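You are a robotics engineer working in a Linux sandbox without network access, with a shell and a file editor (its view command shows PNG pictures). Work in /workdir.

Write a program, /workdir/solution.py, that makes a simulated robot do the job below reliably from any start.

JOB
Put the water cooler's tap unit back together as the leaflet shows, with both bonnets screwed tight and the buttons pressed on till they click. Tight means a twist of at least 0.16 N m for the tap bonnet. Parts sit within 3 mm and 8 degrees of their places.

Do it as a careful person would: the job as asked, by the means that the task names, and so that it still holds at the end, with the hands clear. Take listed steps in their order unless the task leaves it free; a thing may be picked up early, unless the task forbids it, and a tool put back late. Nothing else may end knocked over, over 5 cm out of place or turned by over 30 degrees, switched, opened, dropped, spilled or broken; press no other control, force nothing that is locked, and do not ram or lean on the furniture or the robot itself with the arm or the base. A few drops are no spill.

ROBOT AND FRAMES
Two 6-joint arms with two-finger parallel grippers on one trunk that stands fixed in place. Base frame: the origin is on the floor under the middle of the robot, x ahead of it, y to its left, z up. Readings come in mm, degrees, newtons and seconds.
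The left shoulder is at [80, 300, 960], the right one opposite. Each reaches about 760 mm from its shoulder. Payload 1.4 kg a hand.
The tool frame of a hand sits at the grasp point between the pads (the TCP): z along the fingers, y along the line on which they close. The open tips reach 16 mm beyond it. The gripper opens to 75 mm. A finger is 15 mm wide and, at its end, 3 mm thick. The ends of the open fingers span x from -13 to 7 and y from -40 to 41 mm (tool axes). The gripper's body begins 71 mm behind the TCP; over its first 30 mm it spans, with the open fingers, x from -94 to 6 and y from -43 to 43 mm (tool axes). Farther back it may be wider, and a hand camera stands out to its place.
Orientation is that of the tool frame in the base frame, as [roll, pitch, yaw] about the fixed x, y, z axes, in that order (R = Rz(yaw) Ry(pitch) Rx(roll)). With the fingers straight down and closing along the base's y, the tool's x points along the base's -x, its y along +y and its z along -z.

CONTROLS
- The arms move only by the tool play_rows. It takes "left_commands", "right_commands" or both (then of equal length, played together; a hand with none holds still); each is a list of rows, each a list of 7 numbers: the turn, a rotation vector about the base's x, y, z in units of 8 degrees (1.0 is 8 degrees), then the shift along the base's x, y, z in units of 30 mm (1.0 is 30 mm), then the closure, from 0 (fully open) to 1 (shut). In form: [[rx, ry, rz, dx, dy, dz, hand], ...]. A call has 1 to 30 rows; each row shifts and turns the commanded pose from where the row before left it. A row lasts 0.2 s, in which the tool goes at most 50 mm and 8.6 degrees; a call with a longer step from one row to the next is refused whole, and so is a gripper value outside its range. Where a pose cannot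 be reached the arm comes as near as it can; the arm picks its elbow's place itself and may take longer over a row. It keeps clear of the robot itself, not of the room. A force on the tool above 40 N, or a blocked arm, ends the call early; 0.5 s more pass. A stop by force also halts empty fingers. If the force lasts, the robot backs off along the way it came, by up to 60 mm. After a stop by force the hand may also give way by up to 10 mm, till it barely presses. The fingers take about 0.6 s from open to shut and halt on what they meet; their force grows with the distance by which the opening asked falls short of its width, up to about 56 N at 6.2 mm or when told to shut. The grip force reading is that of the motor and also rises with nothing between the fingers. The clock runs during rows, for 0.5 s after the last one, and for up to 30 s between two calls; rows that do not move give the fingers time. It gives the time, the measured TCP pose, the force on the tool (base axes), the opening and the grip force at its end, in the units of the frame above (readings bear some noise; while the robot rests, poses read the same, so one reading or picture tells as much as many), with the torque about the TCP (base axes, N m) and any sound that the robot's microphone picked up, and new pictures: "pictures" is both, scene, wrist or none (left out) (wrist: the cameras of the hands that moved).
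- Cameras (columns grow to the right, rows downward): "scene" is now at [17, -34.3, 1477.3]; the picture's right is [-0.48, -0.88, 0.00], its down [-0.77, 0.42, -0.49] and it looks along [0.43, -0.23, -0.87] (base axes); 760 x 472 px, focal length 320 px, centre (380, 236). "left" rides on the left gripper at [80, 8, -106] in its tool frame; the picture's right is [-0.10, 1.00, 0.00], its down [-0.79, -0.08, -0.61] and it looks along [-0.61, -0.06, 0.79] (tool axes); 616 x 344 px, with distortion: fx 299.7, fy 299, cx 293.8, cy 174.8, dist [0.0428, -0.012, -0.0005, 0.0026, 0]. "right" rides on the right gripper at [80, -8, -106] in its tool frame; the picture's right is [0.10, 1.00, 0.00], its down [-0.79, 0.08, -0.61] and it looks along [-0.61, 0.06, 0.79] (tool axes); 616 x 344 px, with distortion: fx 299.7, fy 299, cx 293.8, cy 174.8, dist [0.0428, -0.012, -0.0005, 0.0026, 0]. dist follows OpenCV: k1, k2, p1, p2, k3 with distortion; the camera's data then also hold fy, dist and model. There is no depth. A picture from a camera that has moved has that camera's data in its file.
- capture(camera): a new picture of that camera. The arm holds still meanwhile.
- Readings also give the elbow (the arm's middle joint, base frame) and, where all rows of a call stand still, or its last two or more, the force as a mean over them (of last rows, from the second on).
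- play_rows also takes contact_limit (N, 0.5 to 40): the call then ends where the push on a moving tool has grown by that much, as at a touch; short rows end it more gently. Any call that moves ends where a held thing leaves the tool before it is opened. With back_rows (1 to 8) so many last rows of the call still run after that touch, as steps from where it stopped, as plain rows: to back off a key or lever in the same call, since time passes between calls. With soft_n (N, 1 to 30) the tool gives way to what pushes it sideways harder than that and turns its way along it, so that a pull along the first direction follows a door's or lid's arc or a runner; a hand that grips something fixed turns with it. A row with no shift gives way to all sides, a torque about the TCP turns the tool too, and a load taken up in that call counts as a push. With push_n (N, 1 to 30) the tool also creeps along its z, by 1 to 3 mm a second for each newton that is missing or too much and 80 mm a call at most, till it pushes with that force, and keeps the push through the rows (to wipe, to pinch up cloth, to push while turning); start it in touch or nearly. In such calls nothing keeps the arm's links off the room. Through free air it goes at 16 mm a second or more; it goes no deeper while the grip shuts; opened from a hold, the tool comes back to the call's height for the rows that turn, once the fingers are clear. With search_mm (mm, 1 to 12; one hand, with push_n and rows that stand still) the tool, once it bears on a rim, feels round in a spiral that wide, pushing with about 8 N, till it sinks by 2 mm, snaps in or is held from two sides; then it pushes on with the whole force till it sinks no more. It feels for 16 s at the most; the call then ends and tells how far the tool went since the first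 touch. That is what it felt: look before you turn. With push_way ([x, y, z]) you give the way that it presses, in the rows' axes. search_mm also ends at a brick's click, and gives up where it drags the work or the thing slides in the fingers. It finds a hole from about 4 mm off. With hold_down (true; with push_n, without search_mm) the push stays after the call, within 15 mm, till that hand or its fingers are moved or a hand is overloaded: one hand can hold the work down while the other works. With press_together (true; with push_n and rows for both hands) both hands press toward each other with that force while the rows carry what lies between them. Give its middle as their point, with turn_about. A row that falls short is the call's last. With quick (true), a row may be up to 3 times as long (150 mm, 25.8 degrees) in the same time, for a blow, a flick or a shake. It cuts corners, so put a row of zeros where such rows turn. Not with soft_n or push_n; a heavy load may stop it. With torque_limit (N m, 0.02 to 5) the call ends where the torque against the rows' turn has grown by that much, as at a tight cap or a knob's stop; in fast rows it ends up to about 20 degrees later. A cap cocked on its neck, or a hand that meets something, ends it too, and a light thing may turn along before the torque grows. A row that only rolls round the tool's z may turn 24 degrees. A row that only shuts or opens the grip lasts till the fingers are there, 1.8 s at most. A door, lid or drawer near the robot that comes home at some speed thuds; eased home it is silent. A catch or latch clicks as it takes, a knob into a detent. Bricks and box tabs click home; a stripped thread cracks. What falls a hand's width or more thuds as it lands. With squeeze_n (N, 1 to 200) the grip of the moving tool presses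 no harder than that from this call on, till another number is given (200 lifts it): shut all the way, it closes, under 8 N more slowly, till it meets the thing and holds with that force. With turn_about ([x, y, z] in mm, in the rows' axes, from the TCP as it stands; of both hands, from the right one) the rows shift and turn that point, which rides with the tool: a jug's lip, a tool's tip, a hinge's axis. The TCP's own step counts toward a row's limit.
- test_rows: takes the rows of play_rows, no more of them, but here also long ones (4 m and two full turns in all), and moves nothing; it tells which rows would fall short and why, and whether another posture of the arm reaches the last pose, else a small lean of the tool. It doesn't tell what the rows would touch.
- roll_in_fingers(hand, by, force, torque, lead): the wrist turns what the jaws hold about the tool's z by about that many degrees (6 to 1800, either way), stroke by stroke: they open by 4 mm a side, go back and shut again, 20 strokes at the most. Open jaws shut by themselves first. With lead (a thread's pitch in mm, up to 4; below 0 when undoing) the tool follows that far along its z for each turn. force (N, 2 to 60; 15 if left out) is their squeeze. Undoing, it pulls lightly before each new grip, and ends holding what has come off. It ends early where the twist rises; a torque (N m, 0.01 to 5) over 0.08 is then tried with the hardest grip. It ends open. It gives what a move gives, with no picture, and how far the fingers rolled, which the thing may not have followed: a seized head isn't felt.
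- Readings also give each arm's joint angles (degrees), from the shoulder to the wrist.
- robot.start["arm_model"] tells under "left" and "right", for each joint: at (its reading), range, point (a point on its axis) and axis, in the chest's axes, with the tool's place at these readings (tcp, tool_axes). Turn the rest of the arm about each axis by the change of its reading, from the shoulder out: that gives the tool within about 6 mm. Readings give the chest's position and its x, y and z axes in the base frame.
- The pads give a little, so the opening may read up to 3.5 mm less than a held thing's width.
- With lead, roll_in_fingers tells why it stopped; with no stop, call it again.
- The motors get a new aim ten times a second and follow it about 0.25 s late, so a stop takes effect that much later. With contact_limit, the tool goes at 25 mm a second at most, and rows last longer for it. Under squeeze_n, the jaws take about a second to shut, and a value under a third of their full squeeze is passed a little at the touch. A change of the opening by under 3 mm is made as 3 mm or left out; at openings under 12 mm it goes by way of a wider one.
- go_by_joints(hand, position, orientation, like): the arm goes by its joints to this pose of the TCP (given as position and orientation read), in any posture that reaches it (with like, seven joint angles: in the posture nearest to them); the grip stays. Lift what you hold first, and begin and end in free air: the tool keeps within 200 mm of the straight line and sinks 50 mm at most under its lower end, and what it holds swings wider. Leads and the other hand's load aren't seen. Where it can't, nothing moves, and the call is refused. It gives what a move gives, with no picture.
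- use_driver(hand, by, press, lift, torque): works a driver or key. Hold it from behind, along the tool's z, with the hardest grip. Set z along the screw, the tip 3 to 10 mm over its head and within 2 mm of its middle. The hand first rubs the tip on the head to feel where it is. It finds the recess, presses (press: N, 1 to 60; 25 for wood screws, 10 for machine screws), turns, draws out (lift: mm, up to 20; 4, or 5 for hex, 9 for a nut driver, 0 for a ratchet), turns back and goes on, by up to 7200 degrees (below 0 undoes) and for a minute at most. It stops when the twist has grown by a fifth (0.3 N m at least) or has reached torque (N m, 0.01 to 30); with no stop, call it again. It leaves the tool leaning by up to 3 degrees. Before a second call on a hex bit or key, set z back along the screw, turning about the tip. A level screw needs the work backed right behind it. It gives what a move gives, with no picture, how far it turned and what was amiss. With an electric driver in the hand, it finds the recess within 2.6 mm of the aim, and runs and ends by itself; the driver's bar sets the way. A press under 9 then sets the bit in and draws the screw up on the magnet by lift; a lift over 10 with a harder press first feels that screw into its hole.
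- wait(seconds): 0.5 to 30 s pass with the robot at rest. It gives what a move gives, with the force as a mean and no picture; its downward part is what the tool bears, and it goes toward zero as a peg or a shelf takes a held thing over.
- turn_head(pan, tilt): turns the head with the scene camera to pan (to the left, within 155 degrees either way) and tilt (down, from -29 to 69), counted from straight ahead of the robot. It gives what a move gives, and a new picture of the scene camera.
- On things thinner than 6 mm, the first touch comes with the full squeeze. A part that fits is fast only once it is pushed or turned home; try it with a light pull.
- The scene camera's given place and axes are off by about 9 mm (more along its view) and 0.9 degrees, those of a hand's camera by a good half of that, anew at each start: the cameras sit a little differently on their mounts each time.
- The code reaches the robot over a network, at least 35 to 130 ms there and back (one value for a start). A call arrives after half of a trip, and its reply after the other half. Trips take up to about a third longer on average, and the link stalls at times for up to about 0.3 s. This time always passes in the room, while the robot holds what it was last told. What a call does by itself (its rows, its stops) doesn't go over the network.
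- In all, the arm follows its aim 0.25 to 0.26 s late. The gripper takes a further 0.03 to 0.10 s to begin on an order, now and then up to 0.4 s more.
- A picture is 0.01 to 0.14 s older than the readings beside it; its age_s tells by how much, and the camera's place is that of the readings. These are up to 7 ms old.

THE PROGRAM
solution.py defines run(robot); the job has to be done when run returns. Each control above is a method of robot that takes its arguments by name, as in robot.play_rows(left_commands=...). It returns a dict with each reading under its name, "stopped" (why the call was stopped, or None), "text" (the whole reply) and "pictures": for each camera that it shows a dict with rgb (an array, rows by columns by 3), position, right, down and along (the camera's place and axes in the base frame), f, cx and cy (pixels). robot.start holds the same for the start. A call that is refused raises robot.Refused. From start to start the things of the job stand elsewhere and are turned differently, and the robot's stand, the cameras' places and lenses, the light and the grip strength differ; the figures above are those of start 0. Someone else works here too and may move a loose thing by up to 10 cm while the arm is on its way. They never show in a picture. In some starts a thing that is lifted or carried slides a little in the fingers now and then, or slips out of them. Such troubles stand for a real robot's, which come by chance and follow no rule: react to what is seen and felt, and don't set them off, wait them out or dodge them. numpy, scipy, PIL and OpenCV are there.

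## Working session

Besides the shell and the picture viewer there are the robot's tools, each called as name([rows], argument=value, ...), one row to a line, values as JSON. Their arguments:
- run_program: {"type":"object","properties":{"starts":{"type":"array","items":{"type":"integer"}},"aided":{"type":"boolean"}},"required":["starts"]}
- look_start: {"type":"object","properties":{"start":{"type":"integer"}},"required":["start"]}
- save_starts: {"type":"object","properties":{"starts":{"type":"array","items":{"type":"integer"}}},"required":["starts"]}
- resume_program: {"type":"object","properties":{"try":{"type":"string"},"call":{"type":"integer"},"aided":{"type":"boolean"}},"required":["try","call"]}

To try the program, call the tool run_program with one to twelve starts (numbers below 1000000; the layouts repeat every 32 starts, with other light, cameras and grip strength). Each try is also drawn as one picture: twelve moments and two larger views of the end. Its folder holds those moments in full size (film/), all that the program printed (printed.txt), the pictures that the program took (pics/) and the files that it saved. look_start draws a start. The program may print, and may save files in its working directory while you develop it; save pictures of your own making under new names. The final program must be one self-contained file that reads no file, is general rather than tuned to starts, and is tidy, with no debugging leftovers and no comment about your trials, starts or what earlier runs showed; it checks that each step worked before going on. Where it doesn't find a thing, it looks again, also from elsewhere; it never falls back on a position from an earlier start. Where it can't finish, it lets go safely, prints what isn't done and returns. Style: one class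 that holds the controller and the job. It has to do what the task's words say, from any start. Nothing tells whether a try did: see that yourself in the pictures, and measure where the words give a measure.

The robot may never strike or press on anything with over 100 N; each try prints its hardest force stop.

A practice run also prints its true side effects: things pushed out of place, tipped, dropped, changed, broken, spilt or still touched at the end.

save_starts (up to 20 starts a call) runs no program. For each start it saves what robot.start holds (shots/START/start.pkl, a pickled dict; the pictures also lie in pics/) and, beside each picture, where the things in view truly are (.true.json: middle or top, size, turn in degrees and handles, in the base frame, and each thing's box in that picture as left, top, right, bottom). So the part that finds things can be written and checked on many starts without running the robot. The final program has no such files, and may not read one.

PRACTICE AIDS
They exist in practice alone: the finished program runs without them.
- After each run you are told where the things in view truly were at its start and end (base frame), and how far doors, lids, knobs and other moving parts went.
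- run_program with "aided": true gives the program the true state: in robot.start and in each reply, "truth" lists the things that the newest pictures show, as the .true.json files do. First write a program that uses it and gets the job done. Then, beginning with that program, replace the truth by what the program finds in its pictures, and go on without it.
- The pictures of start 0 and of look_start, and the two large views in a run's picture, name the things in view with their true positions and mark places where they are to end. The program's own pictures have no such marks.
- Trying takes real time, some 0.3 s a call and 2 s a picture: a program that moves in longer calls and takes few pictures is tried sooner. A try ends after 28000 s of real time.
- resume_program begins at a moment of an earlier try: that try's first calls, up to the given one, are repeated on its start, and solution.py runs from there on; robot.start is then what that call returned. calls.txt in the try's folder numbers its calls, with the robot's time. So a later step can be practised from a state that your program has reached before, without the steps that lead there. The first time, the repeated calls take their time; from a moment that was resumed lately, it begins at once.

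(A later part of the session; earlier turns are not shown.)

```bash
cd /workdir && wc -l src/*.py && cat src/f_job.py
```

```text
   352 src/a_geom.py
   229 src/b_models.py
    74 src/b_models_dev.py
   282 src/c_see.py
   268 src/d_move.py
   153 src/e_find.py
   223 src/e_plan.py
   650 src/f_job.py
  2231 total

    # ------------------------------------------------------------ looking

    def observe(self, hand, target, prefer, ranges=(220, 290, 370), room=30, keep_clear=(), below=0.18):
        """Brings a hand's camera to see the target clear of the fingers, along a line that prefer rates high."""
        if hand.opening < 70:
            self.set_opening(hand, 75)
        obstacles, points = np.array([*self.obstacles(hand), *keep_clear]), self.hand_points(hand.opening)
        camera, options = self.local(hand.camera), []
        ray = camera[:3, :3] @ unit(np.array([0, -below, 1]))
        for distance, lean, swing in product(ranges, range(-24, 61, 12), range(-60, 61, 15)):
            axes = tool_axes(azimuth(target - hand.shoulder) + swing * DEG, lean * DEG)
            frame = pose(axes, target - carry(axes, camera[:3, 3] + distance * ray))
            joints = backward(self.base(hand), frame)
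            if self.spare(hand, joints, frame) > 4:
                ease = 1 - 0.05 * joints[4] ** 2 - 0.05 * joints[5] ** 2 - max(55 - joints[2] / DEG, 0) / 100
                options.append((prefer(carry(axes, ray)) * ease / distance ** 0.7, frame, joints))
        failures = 0
        for _, frame, joints in sorted(options, key=lambda option: -option[0]):
            sight = np.linspace((frame @ camera)[:3, 3], target, 60)[:-8]
            if distances(obstacles, sight).min() > 4 and self.clearance(hand, joints, points, obstacles, 70) > room:
                failures += 1
                if self.travel(hand, frame, ROOMS[:2]) or failures == 3:
                    break
        return failures and np.abs(self.miss(hand, frame, PAD)[3:]).max() < 30

    def recheck(self, views, thing, others=()):
        """Fits a thing where it should be and, if that fits badly, where it may have slid to.

        Returns whether the pictures show it.
        """
        need, before = self.least_support(thing), (self.state, self.doubt.copy())
        support = self.fit(views, [thing, *others], need)
        if not 0 <= support < need + 0.25:
            return support > 0
        after, (self.state, self.doubt) = (self.state, self.doubt), before
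        if thing is self.unit:
            self.loosen(thing, (0, 0, 3), (5, 5, 0))
            if views[0].camera.parent.arm:
                drift = views[0].camera.parent.states[6:12]
                self.doubt[drift, drift] += (2 * DRIFT) ** 2
        elif thing.parent.arm:
            self.loosen(thing, (2, 8, 2), (4, 0.4, 4), PAD)
        elif thing.parent is self.unit:
            self.loosen(thing, (6, 6, 2), (2, 2, 4))
        else:
            tilt = 2.5 * (thing.model.radius > 50)
            self.loosen(thing, (tilt, tilt, 10), (8, 8, tilt), carry(self.local(thing), thing.model.middle))
        better = max(support, need) + 0.12
        if self.fit(views, [thing, *others], better, 2) >= better and (thing is self.unit or self.is_plausible(thing)):
            return True
        self.state, self.doubt = after
        return support >= need

    def is_plausible(self, part):
        """Whether a part can be where it is believed: between the pads, near its seat, or above the table."""
        if part.parent is self.mat:
            return carry(self.local(part), part.model.corners)[:, 2].min() > -2.5
        if part.parent is self.unit:
            return np.hypot(*self.state[part.states[3:5]]) < 7
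        return np.linalg.norm(carry(self.local(part) @ part.parent.move.grasp.hold, PAD) - PAD) < 4 + part.model.radius / 5

    @staticmethod
    def least_support(thing):
        return 0.35 if thing.name in ('pan', 'spring') else 0.5

    def sight(self, hand):
        """Takes a picture and places the camera by the unit and mat."""
        view = self.look(hand.camera)
        if hand.opening > 4 and not hand.held:
            self.fit([view], hand.fingers)
        self.recheck([view], self.unit, [self.mat])
        return view

    def study(self, part, hands, guide=None):
        """Fits a part to fresh pictures of these hands' cameras. Returns whether they show it."""
        views = [self.sight(hand) for hand in hands]
        if guide:
            self.fit(views, [guide], self.least_support(guide))
        return self.recheck(views, part)

    def look_from_head(self):
        for hand in self.hands:
            self.park(hand)
        return self.open_view('scene', self.take_reply(self.robot.turn_head(pan=0, tilt=58))['pictures']['scene'])

    def look_down(self, target, ranges, floor=0):
        """Charted pictures, one or none, of a place from above."""
        for hand in sorted(self.hands, key=lambda hand: -hand.side * target[1]):
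            self.park(self.other(hand))
            if not hand.held and self.observe(hand, target, lambda ray: ray[2] ** 2, ranges):
                return [self.chart(self.sight(hand), floor)]
        return []

    def calibrate(self, hand):
        """Learns an arm's errors from pictures of the unit."""
        good = 0
        for x, y, slope in ((-60, 40, 0.6), (0, 0, 0.85), (-40, 90, 0.5), (-100, 0, 0.8), (-60, -40, 0.7)):
            target = carry(self.where(self.unit), [x, y * hand.side, 70])
            if self.observe(hand, target, lambda ray: 1 - abs(ray[2] + slope), (310, 380), 35 if good else 60):
                view = self.look(hand.camera)
                self.fit([view], hand.fingers)
                good += self.fit([view], [self.unit, self.mat], 0.76, 12) >= 0.76
                if good == 2:
                    return
        self.insist(good, f'the {hand.name} camera did not find the unit')

    def survey(self):
        """Finds the unit, the arms' errors and the parts."""
        for _ in range(3):
            overview = self.look_from_head()
            if self.find_mat(overview):
                break
        self.loosen(self.mat, 0, (6, 6, 0))
        views = []
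        for hand in self.hands:
            self.park(self.other(hand))
            self.calibrate(hand)
        for side, (x, y) in product((-1, 1), SURVEY_SPOTS):
            views += self.look_down(carry(self.where(self.mat), [x, y * side, 10]), (310, 380))
        views.append(self.overview())
        for part in self.parts:
            found = self.locate(views, part, RESTS[part.kind][:1])
            if found and found[0][0] > 1.5 and part.kind != 'bonnet':
                self.lay(part, found[0][1], 3, 1.5)
            else:
                self.inspect(views, part, found, RESTS[part.kind][:1])
        for part in self.parts:
            if not part.known:
                self.hunt(part, views)
        self.surveyed = True

    def inspect(self, views, part, found, rests):
        """Looks closely at likely places of a part, and adds the pictures to the views."""
        for _, frame in found:
            close = [] if part.known else self.look_down(carry(frame, part.model.middle), (210, 260, 320), views[0].floor)
            views += close
            if close:
                self.confirm(close[0], part, frame, rests)

    def overview(self):
        view = self.look_from_head()
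        self.recheck([view], self.unit, [self.mat])
        return self.chart(view)

    def hunt(self, part, views=()):
        """Looks for a part from more and more places, beginning where it was last seen."""
        mat, last, views = self.where(self.mat), self.where(part)[:3, 3], [*views] or [self.overview()]
        spots = [carry(mat, [x, y * side, 10]) for x, y in SURVEY_SPOTS + SPARE_SPOTS for side in (1, -1)]
        spots = sorted([last * [1, 1, 0] + (TABLE + 10) * Z, *spots], key=lambda spot: np.linalg.norm(spot - last))
        for first in range(0, len(spots), 3):
            for spot in spots[first:first + 3]:
                views += self.look_down(spot, (310, 380))
            self.inspect(views, part, self.locate(views, part, RESTS[part.kind]), RESTS[part.kind])
            if not part.known and first == 3 and ('pan', 0) in self.placed:
                self.search_tray(part)
            if part.known:
                return

    def search_tray(self, part):
        """Looks for a part that has fallen into the pan or onto the grille."""
        floor, views = 40 if ('grille', 0) in self.placed else 14.2, []
        for y in (-50, 50):
            views += self.look_down(carry(self.where(self.unit), [0, y, floor + 14]), (240, 310), floor)
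        rests = [shift(z=floor) @ rest for rest in RESTS[part.kind]]
        if views:
            self.inspect(views, part, self.locate(views, part, rests), rests)

    # ------------------------------------------------------------ taking and laying down

    def approach(self, hand, part, hold, opening):
        """Brings the open fingers round a part, looking at it on the way."""
        def goal(distance):
            return self.backed_off(self.where(part) @ hold, distance)

        self.park(self.other(hand))
        self.set_opening(hand, opening)
        self.insist(self.travel(hand, goal(75)) or self.travel(hand, goal(50)), f'found no way to the {part.name}')
        planned = goal(0)
        for distance in (30, 8, 0):
            if part.parent is self.mat:
                self.loosen(part, 0, (0.5, 0.5, 0))
            if not self.study(part, [hand]) and part.parent is self.mat:
                part.known, doubted, part.doubted = distance < 30, part.doubted, True
                self.insist(doubted, f'the {part.name} has moved')
            self.insist(part.known and np.linalg.norm((goal(0) - planned)[:3, 3]) < 10, f'the {part.name} has moved')
            if distance == 30:
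                self.setbacks.append(goal(0))
            self.insist(not distance or self.glide(hand, goal(distance), contact_limit=15), f'the way to the {part.name} is blocked')
            self.settle(hand, goal(distance), PAD, (2, 2, 2, 1.5, 1.5, 1.5) if distance else (1.5, 1.5, 1.5, 0.8, 0.8, 0.8), 5)
            off = np.abs(self.miss(hand, goal(distance), PAD)[3:]).max()
            self.insist(off < 3 + distance / 5, f'the hand did not reach the {part.name}')

    def grips(self, hand, width):
        return max(width - 4.5, 1) < hand.opening < width + 2

    def shut(self, hand, part, grasp):
        self.set_opening(hand, 0, squeeze_n=SQUEEZE[part.kind])
        if not self.grips(hand, grasp.width) or SQUEEZE[part.kind] < 200:
            self.set_opening(hand, 0)
        if not self.grips(hand, grasp.width):
            self.set_opening(hand, max(hand.opening + 3, grasp.width) + 2 * GAP)
            part.misses.append(carry(self.local(part), part.model.middle))
            part.known = len(part.misses) < 2 or any(part is seated for seated in self.placed.values())
            self.insist(False, f'the fingers missed the {part.name}')

    def take(self, move):
        hand, part, grasp = move.hand, move.part, move.grasp
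        self.approach(hand, part, move.spin @ grasp.hold, grasp.width + 2 * self.gap())
        self.shut(hand, part, grasp)
        self.setbacks.pop()
        part.misses.clear()
        if part.parent is self.mat:
            part.home, part.doubted = self.local(part), False
        off = inverse(self.where(hand)) @ self.where(part) @ move.spin @ grasp.hold
        centred = pose(turn(Y * rotation_vector(off)[1]), carry(off, PAD) * [1, 0, 1]) @ shift(*-PAD)
        self.put(part, hand, self.where(hand) @ centred @ inverse(grasp.hold), (0.7, 1.5, 0.7), (0.6, 0.25, 0.6), PAD)
        hand.held, hand.move = part, move
        self.carry_on(move, self.glide(hand, shift(z=20) @ self.where(hand)))
        self.glide(hand, self.backed_off(self.where(hand), 30))
        self.carry_on(move, True)
        self.study(part, [hand])

    def drag(self, move):
        """Hooks a fingertip over a part's rear edge and draws it over the table."""
        hand, part = move.hand, move.part
        self.approach(hand, part, move.hold, DRAG_OPENING)
        part.drags += 1
        self.press(hand, 3, move.tip)
        path = self.line(hand, shift(*move.pull) @ move.sink @ self.where(part) @ move.hold, stride=2.5)
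        self.insist(not np.isnan(path).any(), 'the drag is out of reach')
        self.follow(hand, path, learn=False, lead=np.array([self.bend(hand, joints, 1.5, move.tip) for joints in path]))
        self.let_up(hand)
        self.lay(part, shift(*move.pull) @ self.where(part), 0, 0)
        self.glide(hand, shift(*-0.1 * move.pull + 45 * Z) @ self.where(hand), learn=False)
        part.known = False

    def carry_on(self, move, arrived):
        """Checks a stage of a carry, and allows for a little sliding in the fingers."""
        self.insist(self.grips(move.hand, move.grasp.width), f'the {move.part.name} slipped out')
        self.insist(arrived, f'the way with the {move.part.name} is blocked')
        self.loosen(move.part, (0.2, 1, 0.2), (0.4, 0.05, 0.4), PAD)

    def destination(self, move):
        """Where the part is to go. A seat follows the part that it rests on or slides over."""
        if move.side is None:
            return self.where(self.mat) @ move.target
        frame = np.eye(4)
        if move.guide:
            guide = self.local(move.guide)
            top = carry(guide, Z * move.guide.model.corners[:, 2].max())
            frame = shift(top[0], top[1] - move.side * TAP_SPACING) @ turn(Z * azimuth(guide[:3, 0]) * (not move.side))
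        return self.where(self.unit) @ frame @ move.aside @ move.target

    def goal(self, move, height):
        return shift(z=height) @ self.destination(move) @ inverse(self.local(move.part))

    def foot(self, move):
        """The point of a held part that leads the way, in the tool's frame."""
        return carry(self.local(move.part), move.toe)

    def height(self, move):
        return carry(self.where(move.part) - self.destination(move), move.toe)[2]

    def release(self, move, parent, frame, turns, shifts):
        """Opens the fingers round a part that is then expected at frame, and draws back."""
        hand = move.hand
        self.put(move.part, parent, frame, turns, shifts)
        hand.held = None
        self.set_opening(hand, max(hand.opening, move.grasp.width) + 2 * GAP - 2)
        self.withdraw(hand)

    def withdraw(self, hand):
        if not self.glide(hand, self.backed_off(self.where(hand), 50)):
            self.get_clear(hand)

    def lay_down(self, move):
        hand, part = move.hand, move.part
        self.park(self.other(hand))
        self.carry_on(move, self.travel(hand, self.goal(move, 40)))
        self.study(part, [hand])
        self.carry_on(move, self.glide(hand, self.goal(move, 10)))
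        self.study(part, [hand])
        self.settle(hand, self.goal(move, 4), PAD, (1.5, 1.5, 3, 3, 3, 1), 4)
        self.lower(move, -0.5, 3)
        level = self.destination(move)
        self.release(move, self.mat, shift(*(self.where(part) - level)[:2, 3]) @ level, (0, 0, 3), (2, 2, 0.2))
< truncated lines 298-373 >
...ove.target @ move.grasp.hold, PAD)[1]
        move.end = np.sign(along) if abs(along) > 10 else move.hand.side
        sole = move.part.model.corners[move.part.model.corners[:, 2] < 1].max(0)
        move.toe = sole * [-1, move.end, 0] * np.sign(move.target[1, 1])

    @staticmethod
    def aim(move, back, inward, roll, yaw):
        """Aims the leading point back and inward of its place, with the other end raised and swung back (degrees)."""
        toe = carry(move.target, move.toe)
        move.aside = shift(*toe + [back, -move.end * inward, 0]) @ turn(move.end * np.array([-roll, 0, yaw]) * DEG) @ shift(*-toe)

    def slot_in(self, move):
        """Sinks a long part by one corner, slides that to the end wall and then lets the other end down.

        Once the wall is felt, the aim stays just behind it, since a harder push makes the corner climb.
        """
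        (back, _, floor), hand, foot, inward = ENTRIES[move.part.kind], move.hand, self.foot(move), -2.5
        self.lower(move, floor, 1)
        for roll in (3, 2, -0.3):
            self.aim(move, back, inward, roll, 0.5)
            goal = self.goal(move, max(self.height(move) - 3, floor - 1))
            self.nudge(hand, goal, foot, self.allowance(move, 1), learn=False)
            self.settle(hand, goal, foot, (0.5, 2, 0.6, 1.2, 1.6, 1.6), 1, learn=False)
            inward += max(move.end * self.miss(hand, goal, foot)[4] - 1, 0)

    def tuck(self, move):
        """Draws a tilted tray part forward till its low edge is at the rim, so that it falls in squarely."""
        allowed = (0.6, 2, 0.3, 0.5, 1.2, 1.2) if move.end else (2, 2, 8, 0.5, 0.5, 1)
        if move.end:
            self.watch(move)
        for pull in (1, 2):
            self.aim(move, -pull * TUCKS[move.part.kind], -0.4, -0.2, 0)
            goal = self.goal(move, max(self.height(move) - 1, ENTRIES[move.part.kind][2] + 0.5))
            self.settle(move.hand, goal, self.foot(move), allowed, 2, learn=False)
            blocked = self.miss(move.hand, goal, self.foot(move))[3] < -2.2
            self.watch(move)
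            if blocked or self.low_edge(move)[:, 0].max() < 0.7:
                break

    def low_edge(self, move):
        """For each end of a held part, how far its lowest front point is behind and above its place."""
        corners = move.part.model.corners[move.part.model.corners[:, 2] < 3]
        home = self.destination(move) @ inverse(move.aside @ move.target) @ seat(move.part.kind, move.side)
        placed = carry(inverse(home) @ self.where(move.part), corners)
        left = placed[:, 1] > placed[:, 1].mean()
        return np.array([placed[left].min(0), placed[~left].min(0)])[:, ::2] - corners.min(0)[::2]

    def is_home(self, move):
        """Whether a held part has clicked, or has sunk into its seat at both ends."""
        if move.part.kind == 'button':
            return 'snap' in self.sounds
        behind, above = self.low_edge(move).T
        highest, farthest = HOME[move.part.kind]
        return above.max() < highest and -max(farthest, 4) < behind.min() and behind.max() < farthest

    def mate(self, move):
        """Brings a held part home, trying again where it stays on a rim."""
        hand, part, depth = move.hand, move.part, SEATS[move.part.kind][1]
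        if part.model.radius > 50:
            self.choose_corner(move)
        self.aim(move, *ENTRIES.get(part.kind, (0, 0))[:2], 3, 0.5)
        self.park(self.other(hand))
        self.carry_on(move, any(self.travel(hand, self.goal(move, depth + rise)) for rise in (22, 14, 7)))
        self.study(part, [hand])
        self.carry_on(move, self.glide(hand, self.goal(move, depth + 6)))
        self.post_observer(move)
        self.setbacks.append(self.goal(move, 0))
        start, entry = self.local(self.unit), move.aside
        for _ in range(4):
            move.aside, self.sounds = entry, ''
            self.align(move, depth + 3)
            if part.kind == 'bonnet':
                self.lower(move, 22, 1)
                self.align(move, 20)
            if move.end:
                self.slot_in(move)
            elif self.insert(move):
                for force in PRESSES.get(part.kind, ()):
                    if 'snap' not in self.sounds:
                        self.press(hand, force, self.foot(move))
            self.let_up(hand)
            self.loosen(self.unit, (0, 0, 0.2), (0.3, 0.3, 0))
            self.doubt[hand.states[6:12], hand.states[6:12]] += BACKLASH ** 2
            if move.side and move.guide:
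                self.loosen(move.guide, (0, 0, 0.1), (0.3, 0.3, 0))
            self.carry_on(move, True)
            self.tuck(move) if part.kind in TUCKS else self.watch(move)
            if self.is_home(move):
                return
            self.carry_on(move, self.glide(hand, shift(z=depth + 5 - self.height(move)) @ self.where(hand), learn=False))
            self.insist(self.unit_shift(start) < 10, f'the {part.name} drags the unit')
        self.insist(False, f'the {part.name} did not go home')

    def misplacement(self, part, side):
        """How far a part is from its seat: sideways and upward in mm, and its tilt in degrees."""
        off = inverse(self.where(self.unit) @ seat(part.kind, side)) @ self.where(part)
        middle = carry(off, part.model.middle) - part.model.middle
        return np.array([np.hypot(*middle[:2]), middle[2], np.arccos(min(off[2, 2], 1)) / DEG])

    def leave_seated(self, move):
        """Lets go of a part on its seat and checks that it sits, in doubt also from elsewhere."""
        part = move.part

        def expected():
            turns = (2, 1.5, 0.5) if part.model.radius > 50 else (3, 3, 0)
            return self.unit, self.where(self.unit) @ seat(part.kind, move.side), turns, (0.8, 0.8, 1.5)

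        def sits():
            return (self.misplacement(part, move.side) < SITS[part.kind]).all()

        self.release(move, *expected())
        seen = self.watch(move)
        for hand in self.hands:
            if not (seen and sits()) and self.observe(hand, self.middle(part), lambda ray: 1 - abs(ray[2] + 0.6)):
                self.put(part, *expected())
                seen = self.study(part, self.hands)
        part.known = seen
        self.insist(seen, f'the {part.name} fell off its seat')
        self.insist(sits(), f'the {part.name} sits askew')
        if part.kind == 'pan':
            self.put(part, self.unit, expected()[1] @ shift(-PAN_PLAY), (0, 0, 0.15), (0.3, 0.5, 0.05))

    # ------------------------------------------------------------ screwing

    def twist(self, hand, part, angle, step, force, limit):
        """Turns the gripped bonnet clockwise, pressing it down. Gives the angle reached and whether it jammed."""
        axis, start = shift(*self.where(part)[:3, 3]), self.where(hand)
        path = [backward(self.base(hand), axis @ turn(-Z * turned) @ inverse(axis) @ start)
                for turned in np.linspace(0, angle, int(np.ceil(angle / DEG / step - 0.01)) + 1)]
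        self.insist(not np.isnan(path).any(), 'the turn is out of reach')
        self.press(hand, force, PAD)
        bends = np.array([self.bend(hand, joints, force, PAD) for joints in path[1:]])
        done = self.follow(hand, path[1:], learn=False, lead=bends, torque_limit=limit)
        self.let_up(hand)
        return -rotation_vector(self.where(hand) @ inverse(start))[2], not done

    def start_thread(self, move):
        """Gives the bonnet its first turn as far as there is room, then lets go."""
        hand, part = move.hand, move.part
        self.park(self.other(hand))
        axis, obstacles, angle = shift(*self.where(part)[:3, 3]), self.obstacles(hand), 0
        while angle < 60 * DEG and self.rate_pose(hand, axis @ turn(-Z * (angle + 10 * DEG)) @ inverse(axis) @ self.where(hand),
                                                  STROKE_OPENING, obstacles):
            angle += 10 * DEG
        if angle:
            self.twist(hand, part, angle, 2, 5, 0.2)
        self.release(move, self.unit, self.where(self.unit) @ shift(z=7) @ seat('bonnet', move.side), (1, 1, 0), (0.4, 0.4, 2))

    def screw(self, part, side):
        """Turns a bonnet down stroke by stroke, till a fresh grip can't turn it any farther."""
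        hand, grasp, first, last = self.plan_strokes(part)

        def tool(spin):
            return shift(*self.where(part)[:3, 3]) @ turn(Z * spin) @ grasp.hold

        self.approach(hand, part, inverse(self.where(part)) @ tool(first), STROKE_OPENING)
        jammed, total = False, 0
        while total < 5.5 * 2 * np.pi:
            self.shut(hand, part, grasp)
            yaw = azimuth(self.local(self.unit)[:3, 0])
            if jammed:
                turned, tight = self.twist(hand, part, 12 * DEG, 0.6, 8, 0.28)
            else:
                turned, tight = self.twist(hand, part, first - last, 3, 6, 0.18)
            total += max(turned, 20 * DEG)
            self.set_opening(hand, STROKE_OPENING)
            self.loosen(self.unit, (0, 0, 1.5 if jammed or tight else 0.3), (0.4, 0.4, 0), carry(self.local(self.unit), self.local(part)[:3, 3]))
            self.loosen(part, 0, (0, 0, 0.5))
            if jammed or tight:
                self.study(part, [hand])
            dragged = yaw - azimuth(self.local(self.unit)[:3, 0]) > 2 * DEG
            if (jammed and tight or dragged) and self.misplacement(part, side)[1] < 1.5:
                self.withdraw(hand)
                return
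            jammed = tight and not jammed
            now = azimuth((self.where(hand) @ inverse(grasp.hold))[:3, 0])
            back = [backward(self.base(hand), tool(spin)) for spin in np.linspace(now, first, int(abs(first - now) / DEG / 6) + 2)[1:]]
            self.insist(not np.isnan(back).any() and self.follow(hand, back), 'the way round the bonnet is blocked')
            self.study(part, [hand])
            self.settle(hand, tool(first), PAD, (1.5, 1.5, 5, 0.8, 0.8, 1.5), 3)
        self.insist(False, 'the bonnet does not get tight')

    # ------------------------------------------------------------ the job

    def get_clear(self, hand):
        """Draws a hand that is close to something back along the line that gains the most room."""
        points, obstacles, here = self.hand_points(hand.opening, hand.held), self.obstacles(hand), self.where(hand)
        now, options = self.clearance(hand, self.true_joints(hand), points, obstacles), []
        goals = [self.backed_off(here, 45), shift(z=30) @ here, shift(*-40 * here[:3, 2]) @ here, shift(-40) @ here]
        for merit, goal in zip((3, 6 if hand.held else 0, 0, -3), goals):
            path = self.line(hand, goal)
            if not np.isnan(path).any():
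                room = [self.clearance(hand, joints, points, obstacles, 20) for joints in path]
                options.append((merit + np.mean(room) + 5 * min(min(room) - now, 0), goal))
        merit, goal = max(options, key=lambda option: option[0], default=(now, here))
        if now < 15 and merit > now + 1:
            self.glide(hand, goal, learn=False)

    def recover(self):
        """After trouble: gets both hands clear, and lays down what is still held if there is a place for it."""
        for hand in self.hands:
            if hand.held and not self.grips(hand, hand.move.grasp.width):
                if hand.opening > 1.5:
                    self.let_go(hand)
                self.put(hand.move.part, self.mat, self.where(hand.move.part), 0, 0)
                hand.move.part.known, hand.held = False, None
            self.get_clear(hand)
        for hand in self.hands:
            if hand.held:
                self.park(self.other(hand))
                stop = self.plan_stop(hand)
                if stop:
                    self.lay_down(stop)

    def let_go(self, hand):
        """Last resort for a held part: straight down till it rests on something."""
        drop = carry(self.where(hand.held), hand.held.model.corners)[:, 2].min() - TABLE
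        self.glide(hand, shift(z=-drop) @ self.where(hand), learn=False, contact_limit=6)
        self.release(hand.move, self.mat, self.where(hand.held), 0, 0)

    def fetch(self, name, side):
        """Takes a part for a step. Gives the carry that it is on, or None where it had to be dragged free first."""
        parts = [part for part in self.parts if part.name == name and not any(part is other for other in self.placed.values())]
        for part in parts:
            if not part.known:
                self.hunt(part)
        parts = [part for part in parts if part.parent is self.unit and part.known] or [part for part in parts if part.known]
        self.insist(parts, f'the {name} is not to be seen')
        for hand in self.hands:
            self.park(hand)
        move = self.plan(parts, side)
        if move.pull is not None:
            self.drag(move)
            return None
        self.take(move)
        return move

    def advance(self, name, side):
        """Makes one carry of a step. Returns whether the step is then done."""
        self.recover()
        if not self.surveyed:
            self.survey()
        if (name, side) not in self.placed:
            move = next((hand.move for hand in self.hands if hand.held), None) or self.fetch(name, side)
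            if move and move.side is None:
                self.lay_down(move)
            if not move or move.side is None:
                return False
            move.guide = self.placed.get((GUIDES.get(move.part.kind), side))
            self.mate(move)
            self.start_thread(move) if name == 'bonnet' else self.leave_seated(move)
            self.placed[name, side] = move.part
        if name == 'bonnet':
            self.screw(self.placed[name, side], side)
        return True

    def attempt(self, action, *arguments):
        """Gives what the action gives, or None where it runs into trouble."""
        try:
            return action(*arguments)
        except (RuntimeError, self.robot.Refused) as trouble:
            print(f'Trouble: {trouble}')
            return None

    def install(self, name, side):
        self.setbacks.clear()
        return any(self.attempt(self.advance, name, side) for _ in range(14))

    def __init__(self, robot):
        self.robot, self.placed, self.surveyed, self.leeway, self.setbacks = robot, {}, False, 0, []
        self.set_up_beliefs(robot.start)
        self.set_up_motion(robot.start)

    def run(self):
        self.assemble(STEPS)

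    def assemble(self, steps):
        for number, (name, side) in enumerate(steps):
            if not self.install(name, side):
                print('Not done:', ', '.join(name for name, _ in steps[number:]))
                break
        else:
            print('The tap unit is assembled.')
        self.attempt(self.recover)
        for hand in self.hands:
            if hand.held:
                self.attempt(self.let_go, hand)
            self.attempt(self.park, hand)
```

```bash
cd /workdir && sed -n 296,376p src/f_job.py
```

```text
        return self.study(move.part, self.hands, None if move.part.kind == 'grille' else move.guide)

    def post_observer(self, move):
        hand, target = move.hand, self.destination(move)[:3, 3] + Z * min(SEATS[move.part.kind][1], 30)
        across, steep = unit(carry(self.where(hand), PAD) - self.where(hand.camera)[:3, 3]), not move.side
        keep_clear = [bounds(self.goal(move, 0), piece.corners) for piece in PALM.pieces + STALK.pieces]
        self.observe(self.other(hand), target, lambda ray: (1 - (ray @ across) ** 2) * np.hypot(*ray[:2]) ** 0.5
                     * (min(-ray[2], 0.7) if steep else 1), keep_clear=keep_clear, below=0.32 if move.end else 0.18)

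    def align(self, move, height):
        """Holds the part over its seat, till fresh pictures no longer change the aim."""
        allowed = (0.7, 1.5, 0.4, 0.8, 0.8, 1.2) if move.end else (1.5, 1.5, 8, 0.35, 0.35, 1.2)
        places = []
        for _ in range(5):
            before = self.miss(move.hand, self.goal(move, height), self.foot(move))
            self.watch(move)
            places.append(self.local(self.unit))
            self.insist(self.unit_shift(places[0]) < 5, f'the hand with the {move.part.name} pushes the unit')
            change = self.miss(move.hand, self.goal(move, height), self.foot(move)) - before
            self.settle(move.hand, self.goal(move, height), self.foot(move), allowed)
            if np.hypot(*change[3:5]) < (1.2 if move.end else 0.7) and np.hypot(*before[3:5]) < 2:
                break

    def unit_shift(self, start):
        """How far either end of the unit has slid from an earlier pose on the mat."""
        return np.linalg.norm(carry(self.local(self.unit) - start, [-80 * Y, 80 * Y]), axis=1).max()

    @staticmethod
    def allowance(move, play):
        return (1, 2, 0.5, play, play, 1.2) if move.part.model.radius > 50 else (2, 2, 8, play, play, 1.2)

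    def lower(self, move, height, play=0.5):
        """Sinks the part in short steps, which keeps the push light, till it is at height or sinks no more."""
        stalls = 0
        while stalls < 2 and self.height(move) > height + 0.6:
            before = self.height(move)
            goal = self.goal(move, max(before - 4.5, height - 1 - stalls))
            self.nudge(move.hand, goal, self.foot(move), self.allowance(move, play), learn=False)
            self.insist(self.grips(move.hand, move.grasp.width), f'the {move.part.name} slipped out')
            stalls = stalls + 1 if self.height(move) > before - 0.7 else 0

    def feel(self, move):
        """Slides a part that stays on a rim round its aim with a light push. Returns whether it sank in."""
        hand, foot, rim = move.hand, self.foot(move), self.height(move)
        across = self.where(hand)[:3, 1] * [1, 1, 0]
        for along, aside in FEELS:
            goal = shift(*along * np.cross(across, Z) + aside * across) @ self.goal(move, self.height(move))
            push = self.bend(hand, self.true_joints(hand), 4 if move.part.kind == 'bonnet' else 2.5, foot)
            self.nudge(hand, goal, foot, self.allowance(move, 0.5), learn=False, lead=push)
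            self.insist(self.grips(hand, move.grasp.width), f'the {move.part.name} slipped out')
            if self.height(move) < rim - 2.3:
                move.aside = shift(*-self.miss(hand, self.goal(move, 0), foot)[3:5] / 2) @ move.aside
                return True
        self.let_up(hand)
        return False

    def insert(self, move):
        """Lowers a part till it has entered its seat, feeling for the way in wherever it catches."""
        for _ in range(3):
            self.lower(move, 0)
            if self.height(move) < ENTERED[move.part.kind] or not self.feel(move):
                break
        return self.height(move) < ENTERED[move.part.kind]

    @staticmethod
    def choose_corner(move):
        """Lets a long part lead with its front corner at the hand's end."""
        along = carry(move.target @ move.grasp.hold, PAD)[1]
        move.end = np.sign(along) if abs(along) > 10 else move.hand.side
        sole = move.part.model.corners[move.part.model.corners[:, 2] < 1].max(0)
        move.toe = sole * [-1, move.end, 0] * np.sign(move.target[1, 1])

    @staticmethod
    def aim(move, back, inward, roll, yaw):
        """Aims the leading point back and inward of its place, with the other end raised and swung back (degrees)."""
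        toe = carry(move.target, move.toe)
        move.aside = shift(*toe + [back, -move.end * inward, 0]) @ turn(move.end * np.array([-roll, 0, yaw]) * DEG) @ shift(*-toe)

    def slot_in(self, move):
        """Sinks a long part by one corner, slides that to the end wall and then lets the other end down.
```

```bash
cd /workdir && cat src/d_move.py
```

```text
    # ------------------------------------------------------------ room to move

    def obstacles(self, hand, without=()):
        """All that this hand's arm must not touch. A loose plunger tips easily and gets more room."""
        boxes = [bounds(self.where(self.mat), TABLE_TOP), bounds(np.eye(4), HEAD_POST)]
        for thing in self.things:
            if thing.known and thing.parent is not hand and not any(thing is other for other in without):
                frame, margin = self.where(thing), 4 * (thing.name == 'plunger' and thing.parent is self.mat)
                boxes += [bounds(frame, piece.corners, margin) for piece in thing.model.walls]
        other = self.other(hand)
        for centre, radius in zip(arm_balls(self.links(other)), ARM_BALLS[:, 4]):
            boxes.append(bounds(shift(*centre), lathe((radius, -radius), (radius, radius), sides=4)))
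        return np.array(boxes)

    def other(self, hand):
        return self.hands[hand is self.hands[0]]

    def hand_points(self, opening, load=None, grasp=None):
        """Surface of the hand and its load in the tool's frame, each point with the room it needs."""
        tip, rest, palm = self.skins['hand']
        finger = np.vstack([tip, rest]) + [0, opening / 2, 0, 0]
        points = [finger, finger * [1, -1, 1, 1], palm]
        if load is not None:
            surface = carry(self.local(load) if grasp is None else grasp, self.skins[load.kind])
            points.append(np.pad(surface, ((0, 0), (0, 1))))
        return np.vstack(points)

    def clearance(self, hand, joints, points, obstacles, enough=40.0):
        """Least room round the arm and the hand's points.

        The wrist must also stay ahead of the shoulder, and a load over the table.
        """
        frames = self.links(hand, joints)
        ahead = (frames[4] - frames[0])[:3, 3] @ frames[0, :3, 0]
        arm = min((distances(obstacles, arm_balls(frames)[3:]) - ARM_BALLS[3:, 4]).min(), ahead - 50)
        if hand.held:
            arm = min(arm, max(frames[-1, 0, 3] - self.local(self.mat)[0, 3] - TABLE_EDGE - 18, 8))
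        middle = (points[:, :3].min(0) + points[:, :3].max(0)) / 2
        size = np.linalg.norm(points[:, :3] - middle, axis=1).max()
        near = distances(obstacles, carry(frames[-1], [middle]))[:, 0] < size + enough
        if arm < 0 or not near.any():
            return min(arm, enough)
        return min(arm, enough, (distances(obstacles[near], carry(frames[-1], points[:, :3])) - points[:, 3]).min())

    def reach(self, hand, frame):
        """True joint angles for a tool pose, or None."""
        joints = backward(self.base(hand), frame)
        return joints if self.spare(hand, joints, frame) > 0 else None

    def spare(self, hand, joints, frame):
        """Degrees left to a joint's limit, or to where a straight elbow makes the readings useless."""
        left = slack(joints - self.joint_error(hand))
        if left > 0:
            unshifted = backward(hand.shoulder, frame)
            straighter, other = sorted((unshifted[2], joints[2]))
            left = min(left, slack(unshifted) + 2 * DEG, 15 * DEG + 1.3 * straighter - other)
        return left / DEG

    def way_is_free(self, hand, start, goal, points, obstacles, margins, wanted):
        """Walks a straight line of joint angles in strides that the clearance allows.

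        The room needed grows from the margins at the two ends to what is wanted.
        """
        sweep = max(np.abs(goal - start) @ [750, 750, 500, 320, 250, 130], 1)
        share = 0
        while share < 1:
            need = min(min(margins + 0.004 * wanted * sweep * np.array([share, 1 - share])), wanted)
            room = self.clearance(hand, start + share * (goal - start), points, obstacles, 70)
            if room < need:
                return False
            share += max(1.5 * (room - need), 12) / sweep
        return True

    def find_way(self, hand, goal, wanted):
        """Corners of a way from the present joint angles to the goal that leaves the room wanted, or None."""
        start, obstacles = self.true_joints(hand), self.obstacles(hand)
        points, random = self.hand_points(hand.opening, hand.held), self.random
        ends = [self.clearance(hand, joints, points, obstacles) - 3 for joints in (start, goal)]
        if self.way_is_free(hand, start, goal, points, obstacles, ends, wanted):
            return [goal]
        trees = [[([start], ends[0])], [([goal], ends[1])]]
        for attempt in range(900):
            mine, theirs = trees[attempt % 2], trees[1 - attempt % 2]
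            path, margin = mine[random.integers(len(mine)) if attempt > 24 else 0]
            if attempt % 6 > 3:
                via = path[-1] + random.uniform(0, 0.7) * (theirs[0][0][0] - path[-1])
                via += random.normal([0, -14, -8, 0, 0, 0], [12, 14, 14, 20, 12, 15]) * DEG * random.uniform(0.3, 1.6)
            else:
                step = random.normal([-50, 0, 55], [45, 35, 55]) if attempt % 6 < 2 else random.normal([-10, 0, 15], [20, 70, 25])
                via = backward(self.base(hand), shift(*step * random.uniform(0.5, 1.6)) @ self.links(hand, path[-1])[-1])
            if (slack(via - self.joint_error(hand)) < DEG or self.clearance(hand, via, points, obstacles) < wanted + 3
                    or not self.way_is_free(hand, path[-1], via, points, obstacles, (margin, wanted), wanted)):
                continue
            mine.append((path + [via], wanted))
            for rest, last in sorted(theirs, key=lambda node: len(node[0]) + np.linalg.norm(node[0][-1] - via))[:4]:
                if self.way_is_free(hand, via, rest[-1], points, obstacles, (wanted, last), wanted):
                    way = path + [via] + rest[::-1]
                    return (way[::-1] if attempt % 2 else way)[1:]
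        return None

    # ------------------------------------------------------------ moving

    def set_up_motion(self, start):
        def padded(points, room):
            return np.pad(points, ((0, 0), (0, 1)), constant_values=room)

        tip, *rest = FINGERS[0].pieces
        self.skins = {kind: skin(model.walls, 10 if model.radius > 50 else 6) for kind, model in SHAPES.items()}
        self.skins['hand'] = padded(skin([tip], 4), 0), padded(skin(rest, 10), 1), padded(skin(PALM.pieces + STALK.pieces, 12), 2)
        for hand in self.hands:
            hand.command, hand.closure = self.tool_reading(hand, start), 0.0
            hand.sag, hand.friction = np.zeros(6), FRICTION.copy()
        self.reply, self.sounds, self.random = start, '', np.random.default_rng(1)

    def take_reply(self, reply):
        self.reply = reply
        self.sounds += str(reply.get('heard', ''))
        for hand in self.hands:
            self.note_posture(hand, self.tool_reading(hand, reply), reply[hand.name + '_opening'])
        return reply

    def play(self, hand, aims, **options):
        """Sends joint aims as rows, in the hundredths of a degree and tenths of a mm that the robot counts.

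        Returns whether all of them ran.
        """
        steps, last = [], backward(hand.shoulder, hand.command)
        for aim in aims:
            count = int(np.nan_to_num(np.abs(aim - last) @ ARM_SWEEP) / 100) + 1
            steps += list(np.linspace(np.where(np.isnan(last), aim, last), aim, count + 1)[1:])
            last = aim
        rows = []
        for aim in steps:
            frame = forward(hand.shoulder, aim)[-1]
            spin, step = rotation_vector(frame @ inverse(hand.command)) / DEG, (frame - hand.command)[:3, 3]
            count = int(max(np.linalg.norm(spin) / 8, np.linalg.norm(step) / 45)) + 1
            spin, step = (spin / count).round(2), (step / count).round(1)
            rows += [[*map(float, spin / 8), *map(float, step / 30), hand.closure]] * count
            hand.command = pose(turn(count * spin * DEG) @ hand.command, hand.command[:3, 3] + count * step)
        for first in range(0, len(rows), 30):
            reply = self.take_reply(self.robot.play_rows(**{hand.name + '_commands': rows[first:first + 30]}, **options))
            if reply['stopped'] or 'commanded pose is now' in reply['text'] or 'out of reach' in reply['text']:
                hand.command = self.tool_reading(hand, reply)
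                return False
        return True

    def follow(self, hand, path, learn=True, lead=0, **options):
        """Runs along true joint angles, leading each joint by its friction, its play and the force wanted.

        What a joint then lags tells of its sag after a long move, and after a short one of its friction too.
        """
        path = np.array([self.true_joints(hand), *path])
        steps = np.diff(path, axis=0)
        way = np.tanh(steps / (0.03 * DEG)) * (np.ptp(path, axis=0) > 0.1 * DEG)
        aims = path[1:] - self.joint_error(hand) + hand.sag + way * hand.friction + lead
        aims = (aims + way * BACKLASH + np.abs(way) * hand.lash).clip(JOINT_LOW - 2 * DEG, JOINT_HIGH + 2 * DEG)
        done, last = self.play(hand, aims, **options), steps[-3:].sum(0)
        if done:
            hand.lash = np.where(np.abs(last) > 0.8 * DEG, -np.sign(last) * BACKLASH, hand.lash)
        if done and learn:
            lag = aims[-1] - hand.joints - hand.sag - way[-1] * hand.friction
            far = min(np.ptp(path, axis=0).max() / (25 * DEG), 1)
            lag = lag.clip(-(0.5 + far) * DEG, (0.5 + far) * DEG) * (np.abs(way[-1]) > 0.9)
            hand.sag += (0.3 + 0.4 * far) * lag
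            hand.friction = (hand.friction + 0.17 * (1 - far) * lag * way[-1]).clip(0.4 * FRICTION, 1.7 * FRICTION)
        return done

    def travel(self, hand, frame, rooms=ROOMS):
        """Goes to a tool pose by a free way. Returns whether it got there."""
        goal = self.reach(hand, frame)
        return goal is not None and self.go(hand, goal, rooms)

    def go(self, hand, joints, rooms=ROOMS):
        """Takes the widest way that it finds, and a narrow one more slowly."""
        for room in rooms:
            way = self.find_way(hand, joints, room)
            if way:
                break
        else:
            return False
        path, last = [], self.true_joints(hand)
        for corner in way:
            count = int(np.abs(corner - last) @ ARM_SWEEP / (room * (2 if hand.held else 3.2))) + 2
            shares = np.linspace(0, 1, count + 1)[1:, None]
            path += list(last + (0.3 * (1 - np.cos(np.pi * shares)) + 0.4 * shares) * (corner - last))
            last = corner
        return self.follow(hand, path)

    def line(self, hand, goal, start=None, about=(0, 0, 0), stride=6.0):
        """Joint angles along a straight line of a point on the tool."""
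        start = self.where(hand) if start is None else start
        first, last = carry(start, about), carry(goal, about)
        spin = rotation_vector(goal @ inverse(start))
        count = int(max(np.linalg.norm(last - first), 90 * np.linalg.norm(spin)) / stride) + 1
        return [backward(self.base(hand), pose(turn(share * spin) @ start, first + share * (last - first))
                         @ shift(*-np.array(about))) for share in np.linspace(0, 1, count + 1)[1:]]

    def glide(self, hand, goal, about=(0, 0, 0), stride=6.0, **options):
        path = self.line(hand, goal, about=about, stride=stride)
        return not np.isnan(path).any() and self.follow(hand, path, **options)

    def miss(self, hand, goal, about):
        here = self.where(hand)
        return np.r_[rotation_vector(goal @ inverse(here)), carry(goal, about) - carry(here, about)]

    def nudge(self, hand, goal, about, allowed, **options):
        """Small move with as few joints as will do, since each joint that slips adds its own error."""
        joints, scale = self.true_joints(hand), np.array(allowed) * [DEG, DEG, DEG, 1, 1, 1]
        frames = self.links(hand, joints)
        rates = joint_twists(frames, carry(frames[-1], about)) / scale[:, None]
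        wanted, options_by_cost = self.miss(hand, goal, about) / scale, []
        for pattern in range(1, 64):
            used = pattern >> np.arange(6) & 1 > 0
            step = np.zeros(6)
            step[used] = np.linalg.lstsq(rates[:, used], wanted, rcond=1e-4)[0]
            scatter = used * np.where(np.abs(step) < 0.25 * DEG, 0.17, 0.12) * DEG
            cost = ((rates @ step - wanted) ** 2).sum() + ((rates * scatter) ** 2).sum() + ((step / (4 * DEG)) ** 2).sum()
            options_by_cost.append((slack(hand.joints + step) < min(slack(hand.joints), -DEG), cost, pattern, step))
        step = min(options_by_cost)[-1]
        count = int(np.linalg.norm(wanted[3:] * scale[3:]) / 5) + 1
        return self.follow(hand, joints + np.linspace(0, 1, count + 1)[1:, None] * step, **options)

    def settle(self, hand, goal, about=(0, 0, 0), allowed=(1, 1, 1.5, 0.7, 0.7, 1), tries=8, **options):
        """Nudges till the tool's turn (degrees) and a point's place miss by no more than allowed.

        Gives up where something holds the hand back.
        """
        scale, gaps = np.array(allowed) * [DEG, DEG, DEG, 1, 1, 1], []
        for attempt in range(tries + 1):
            miss = self.miss(hand, goal, about)
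            if np.abs(miss / scale).max() < 1 + 0.06 * attempt:
                return True
            gaps.append(miss[3:])
            held_back = attempt > 1 and np.dot(gaps[-3:], unit(gaps[-3])).min() > max(4, 0.6 * np.linalg.norm(gaps[-3]))
            if attempt == tries or held_back or not self.nudge(hand, goal, about, allowed, **options):
                return False

    def set_opening(self, hand, opening, **options):
        hand.closure = float(np.clip(1 - opening / 75, 0, 1))
        rows = [[0.0] * 6 + [hand.closure]] * 2
        return self.take_reply(self.robot.play_rows(**{hand.name + '_commands': rows}, **options))

    def look(self, camera):
        return self.open_view(camera.name, self.robot.capture(camera=camera.name)['pictures'][camera.name])

    def press(self, hand, force, point, **options):
        """Pushes down at a point of the tool by bending the soft joints."""
        joints = self.true_joints(hand)
        ramp = np.linspace(0.2, 1, 6)[:, None] * self.bend(hand, joints, force, point)
        return self.follow(hand, [joints] * len(ramp), learn=False, lead=ramp, **options)

    def bend(self, hand, joints, force, point):
        frames = self.links(hand, joints)
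        return -force * joint_twists(frames, carry(frames[-1], point))[5] / STIFFNESS

    def let_up(self, hand):
        self.follow(hand, [self.true_joints(hand)] * 2, learn=False)

    @staticmethod
    def insist(condition, trouble):
        if not condition:
            raise RuntimeError(trouble)

    def park(self, hand):
        joints = np.array([40 * hand.side, 3, 88, 72, 0, 0]) * DEG
        if np.abs(hand.joints - joints).max() > 5 * DEG:
            self.insist(self.go(hand, joints + self.joint_error(hand)), f'the {hand.name} hand did not get out of the way')
```

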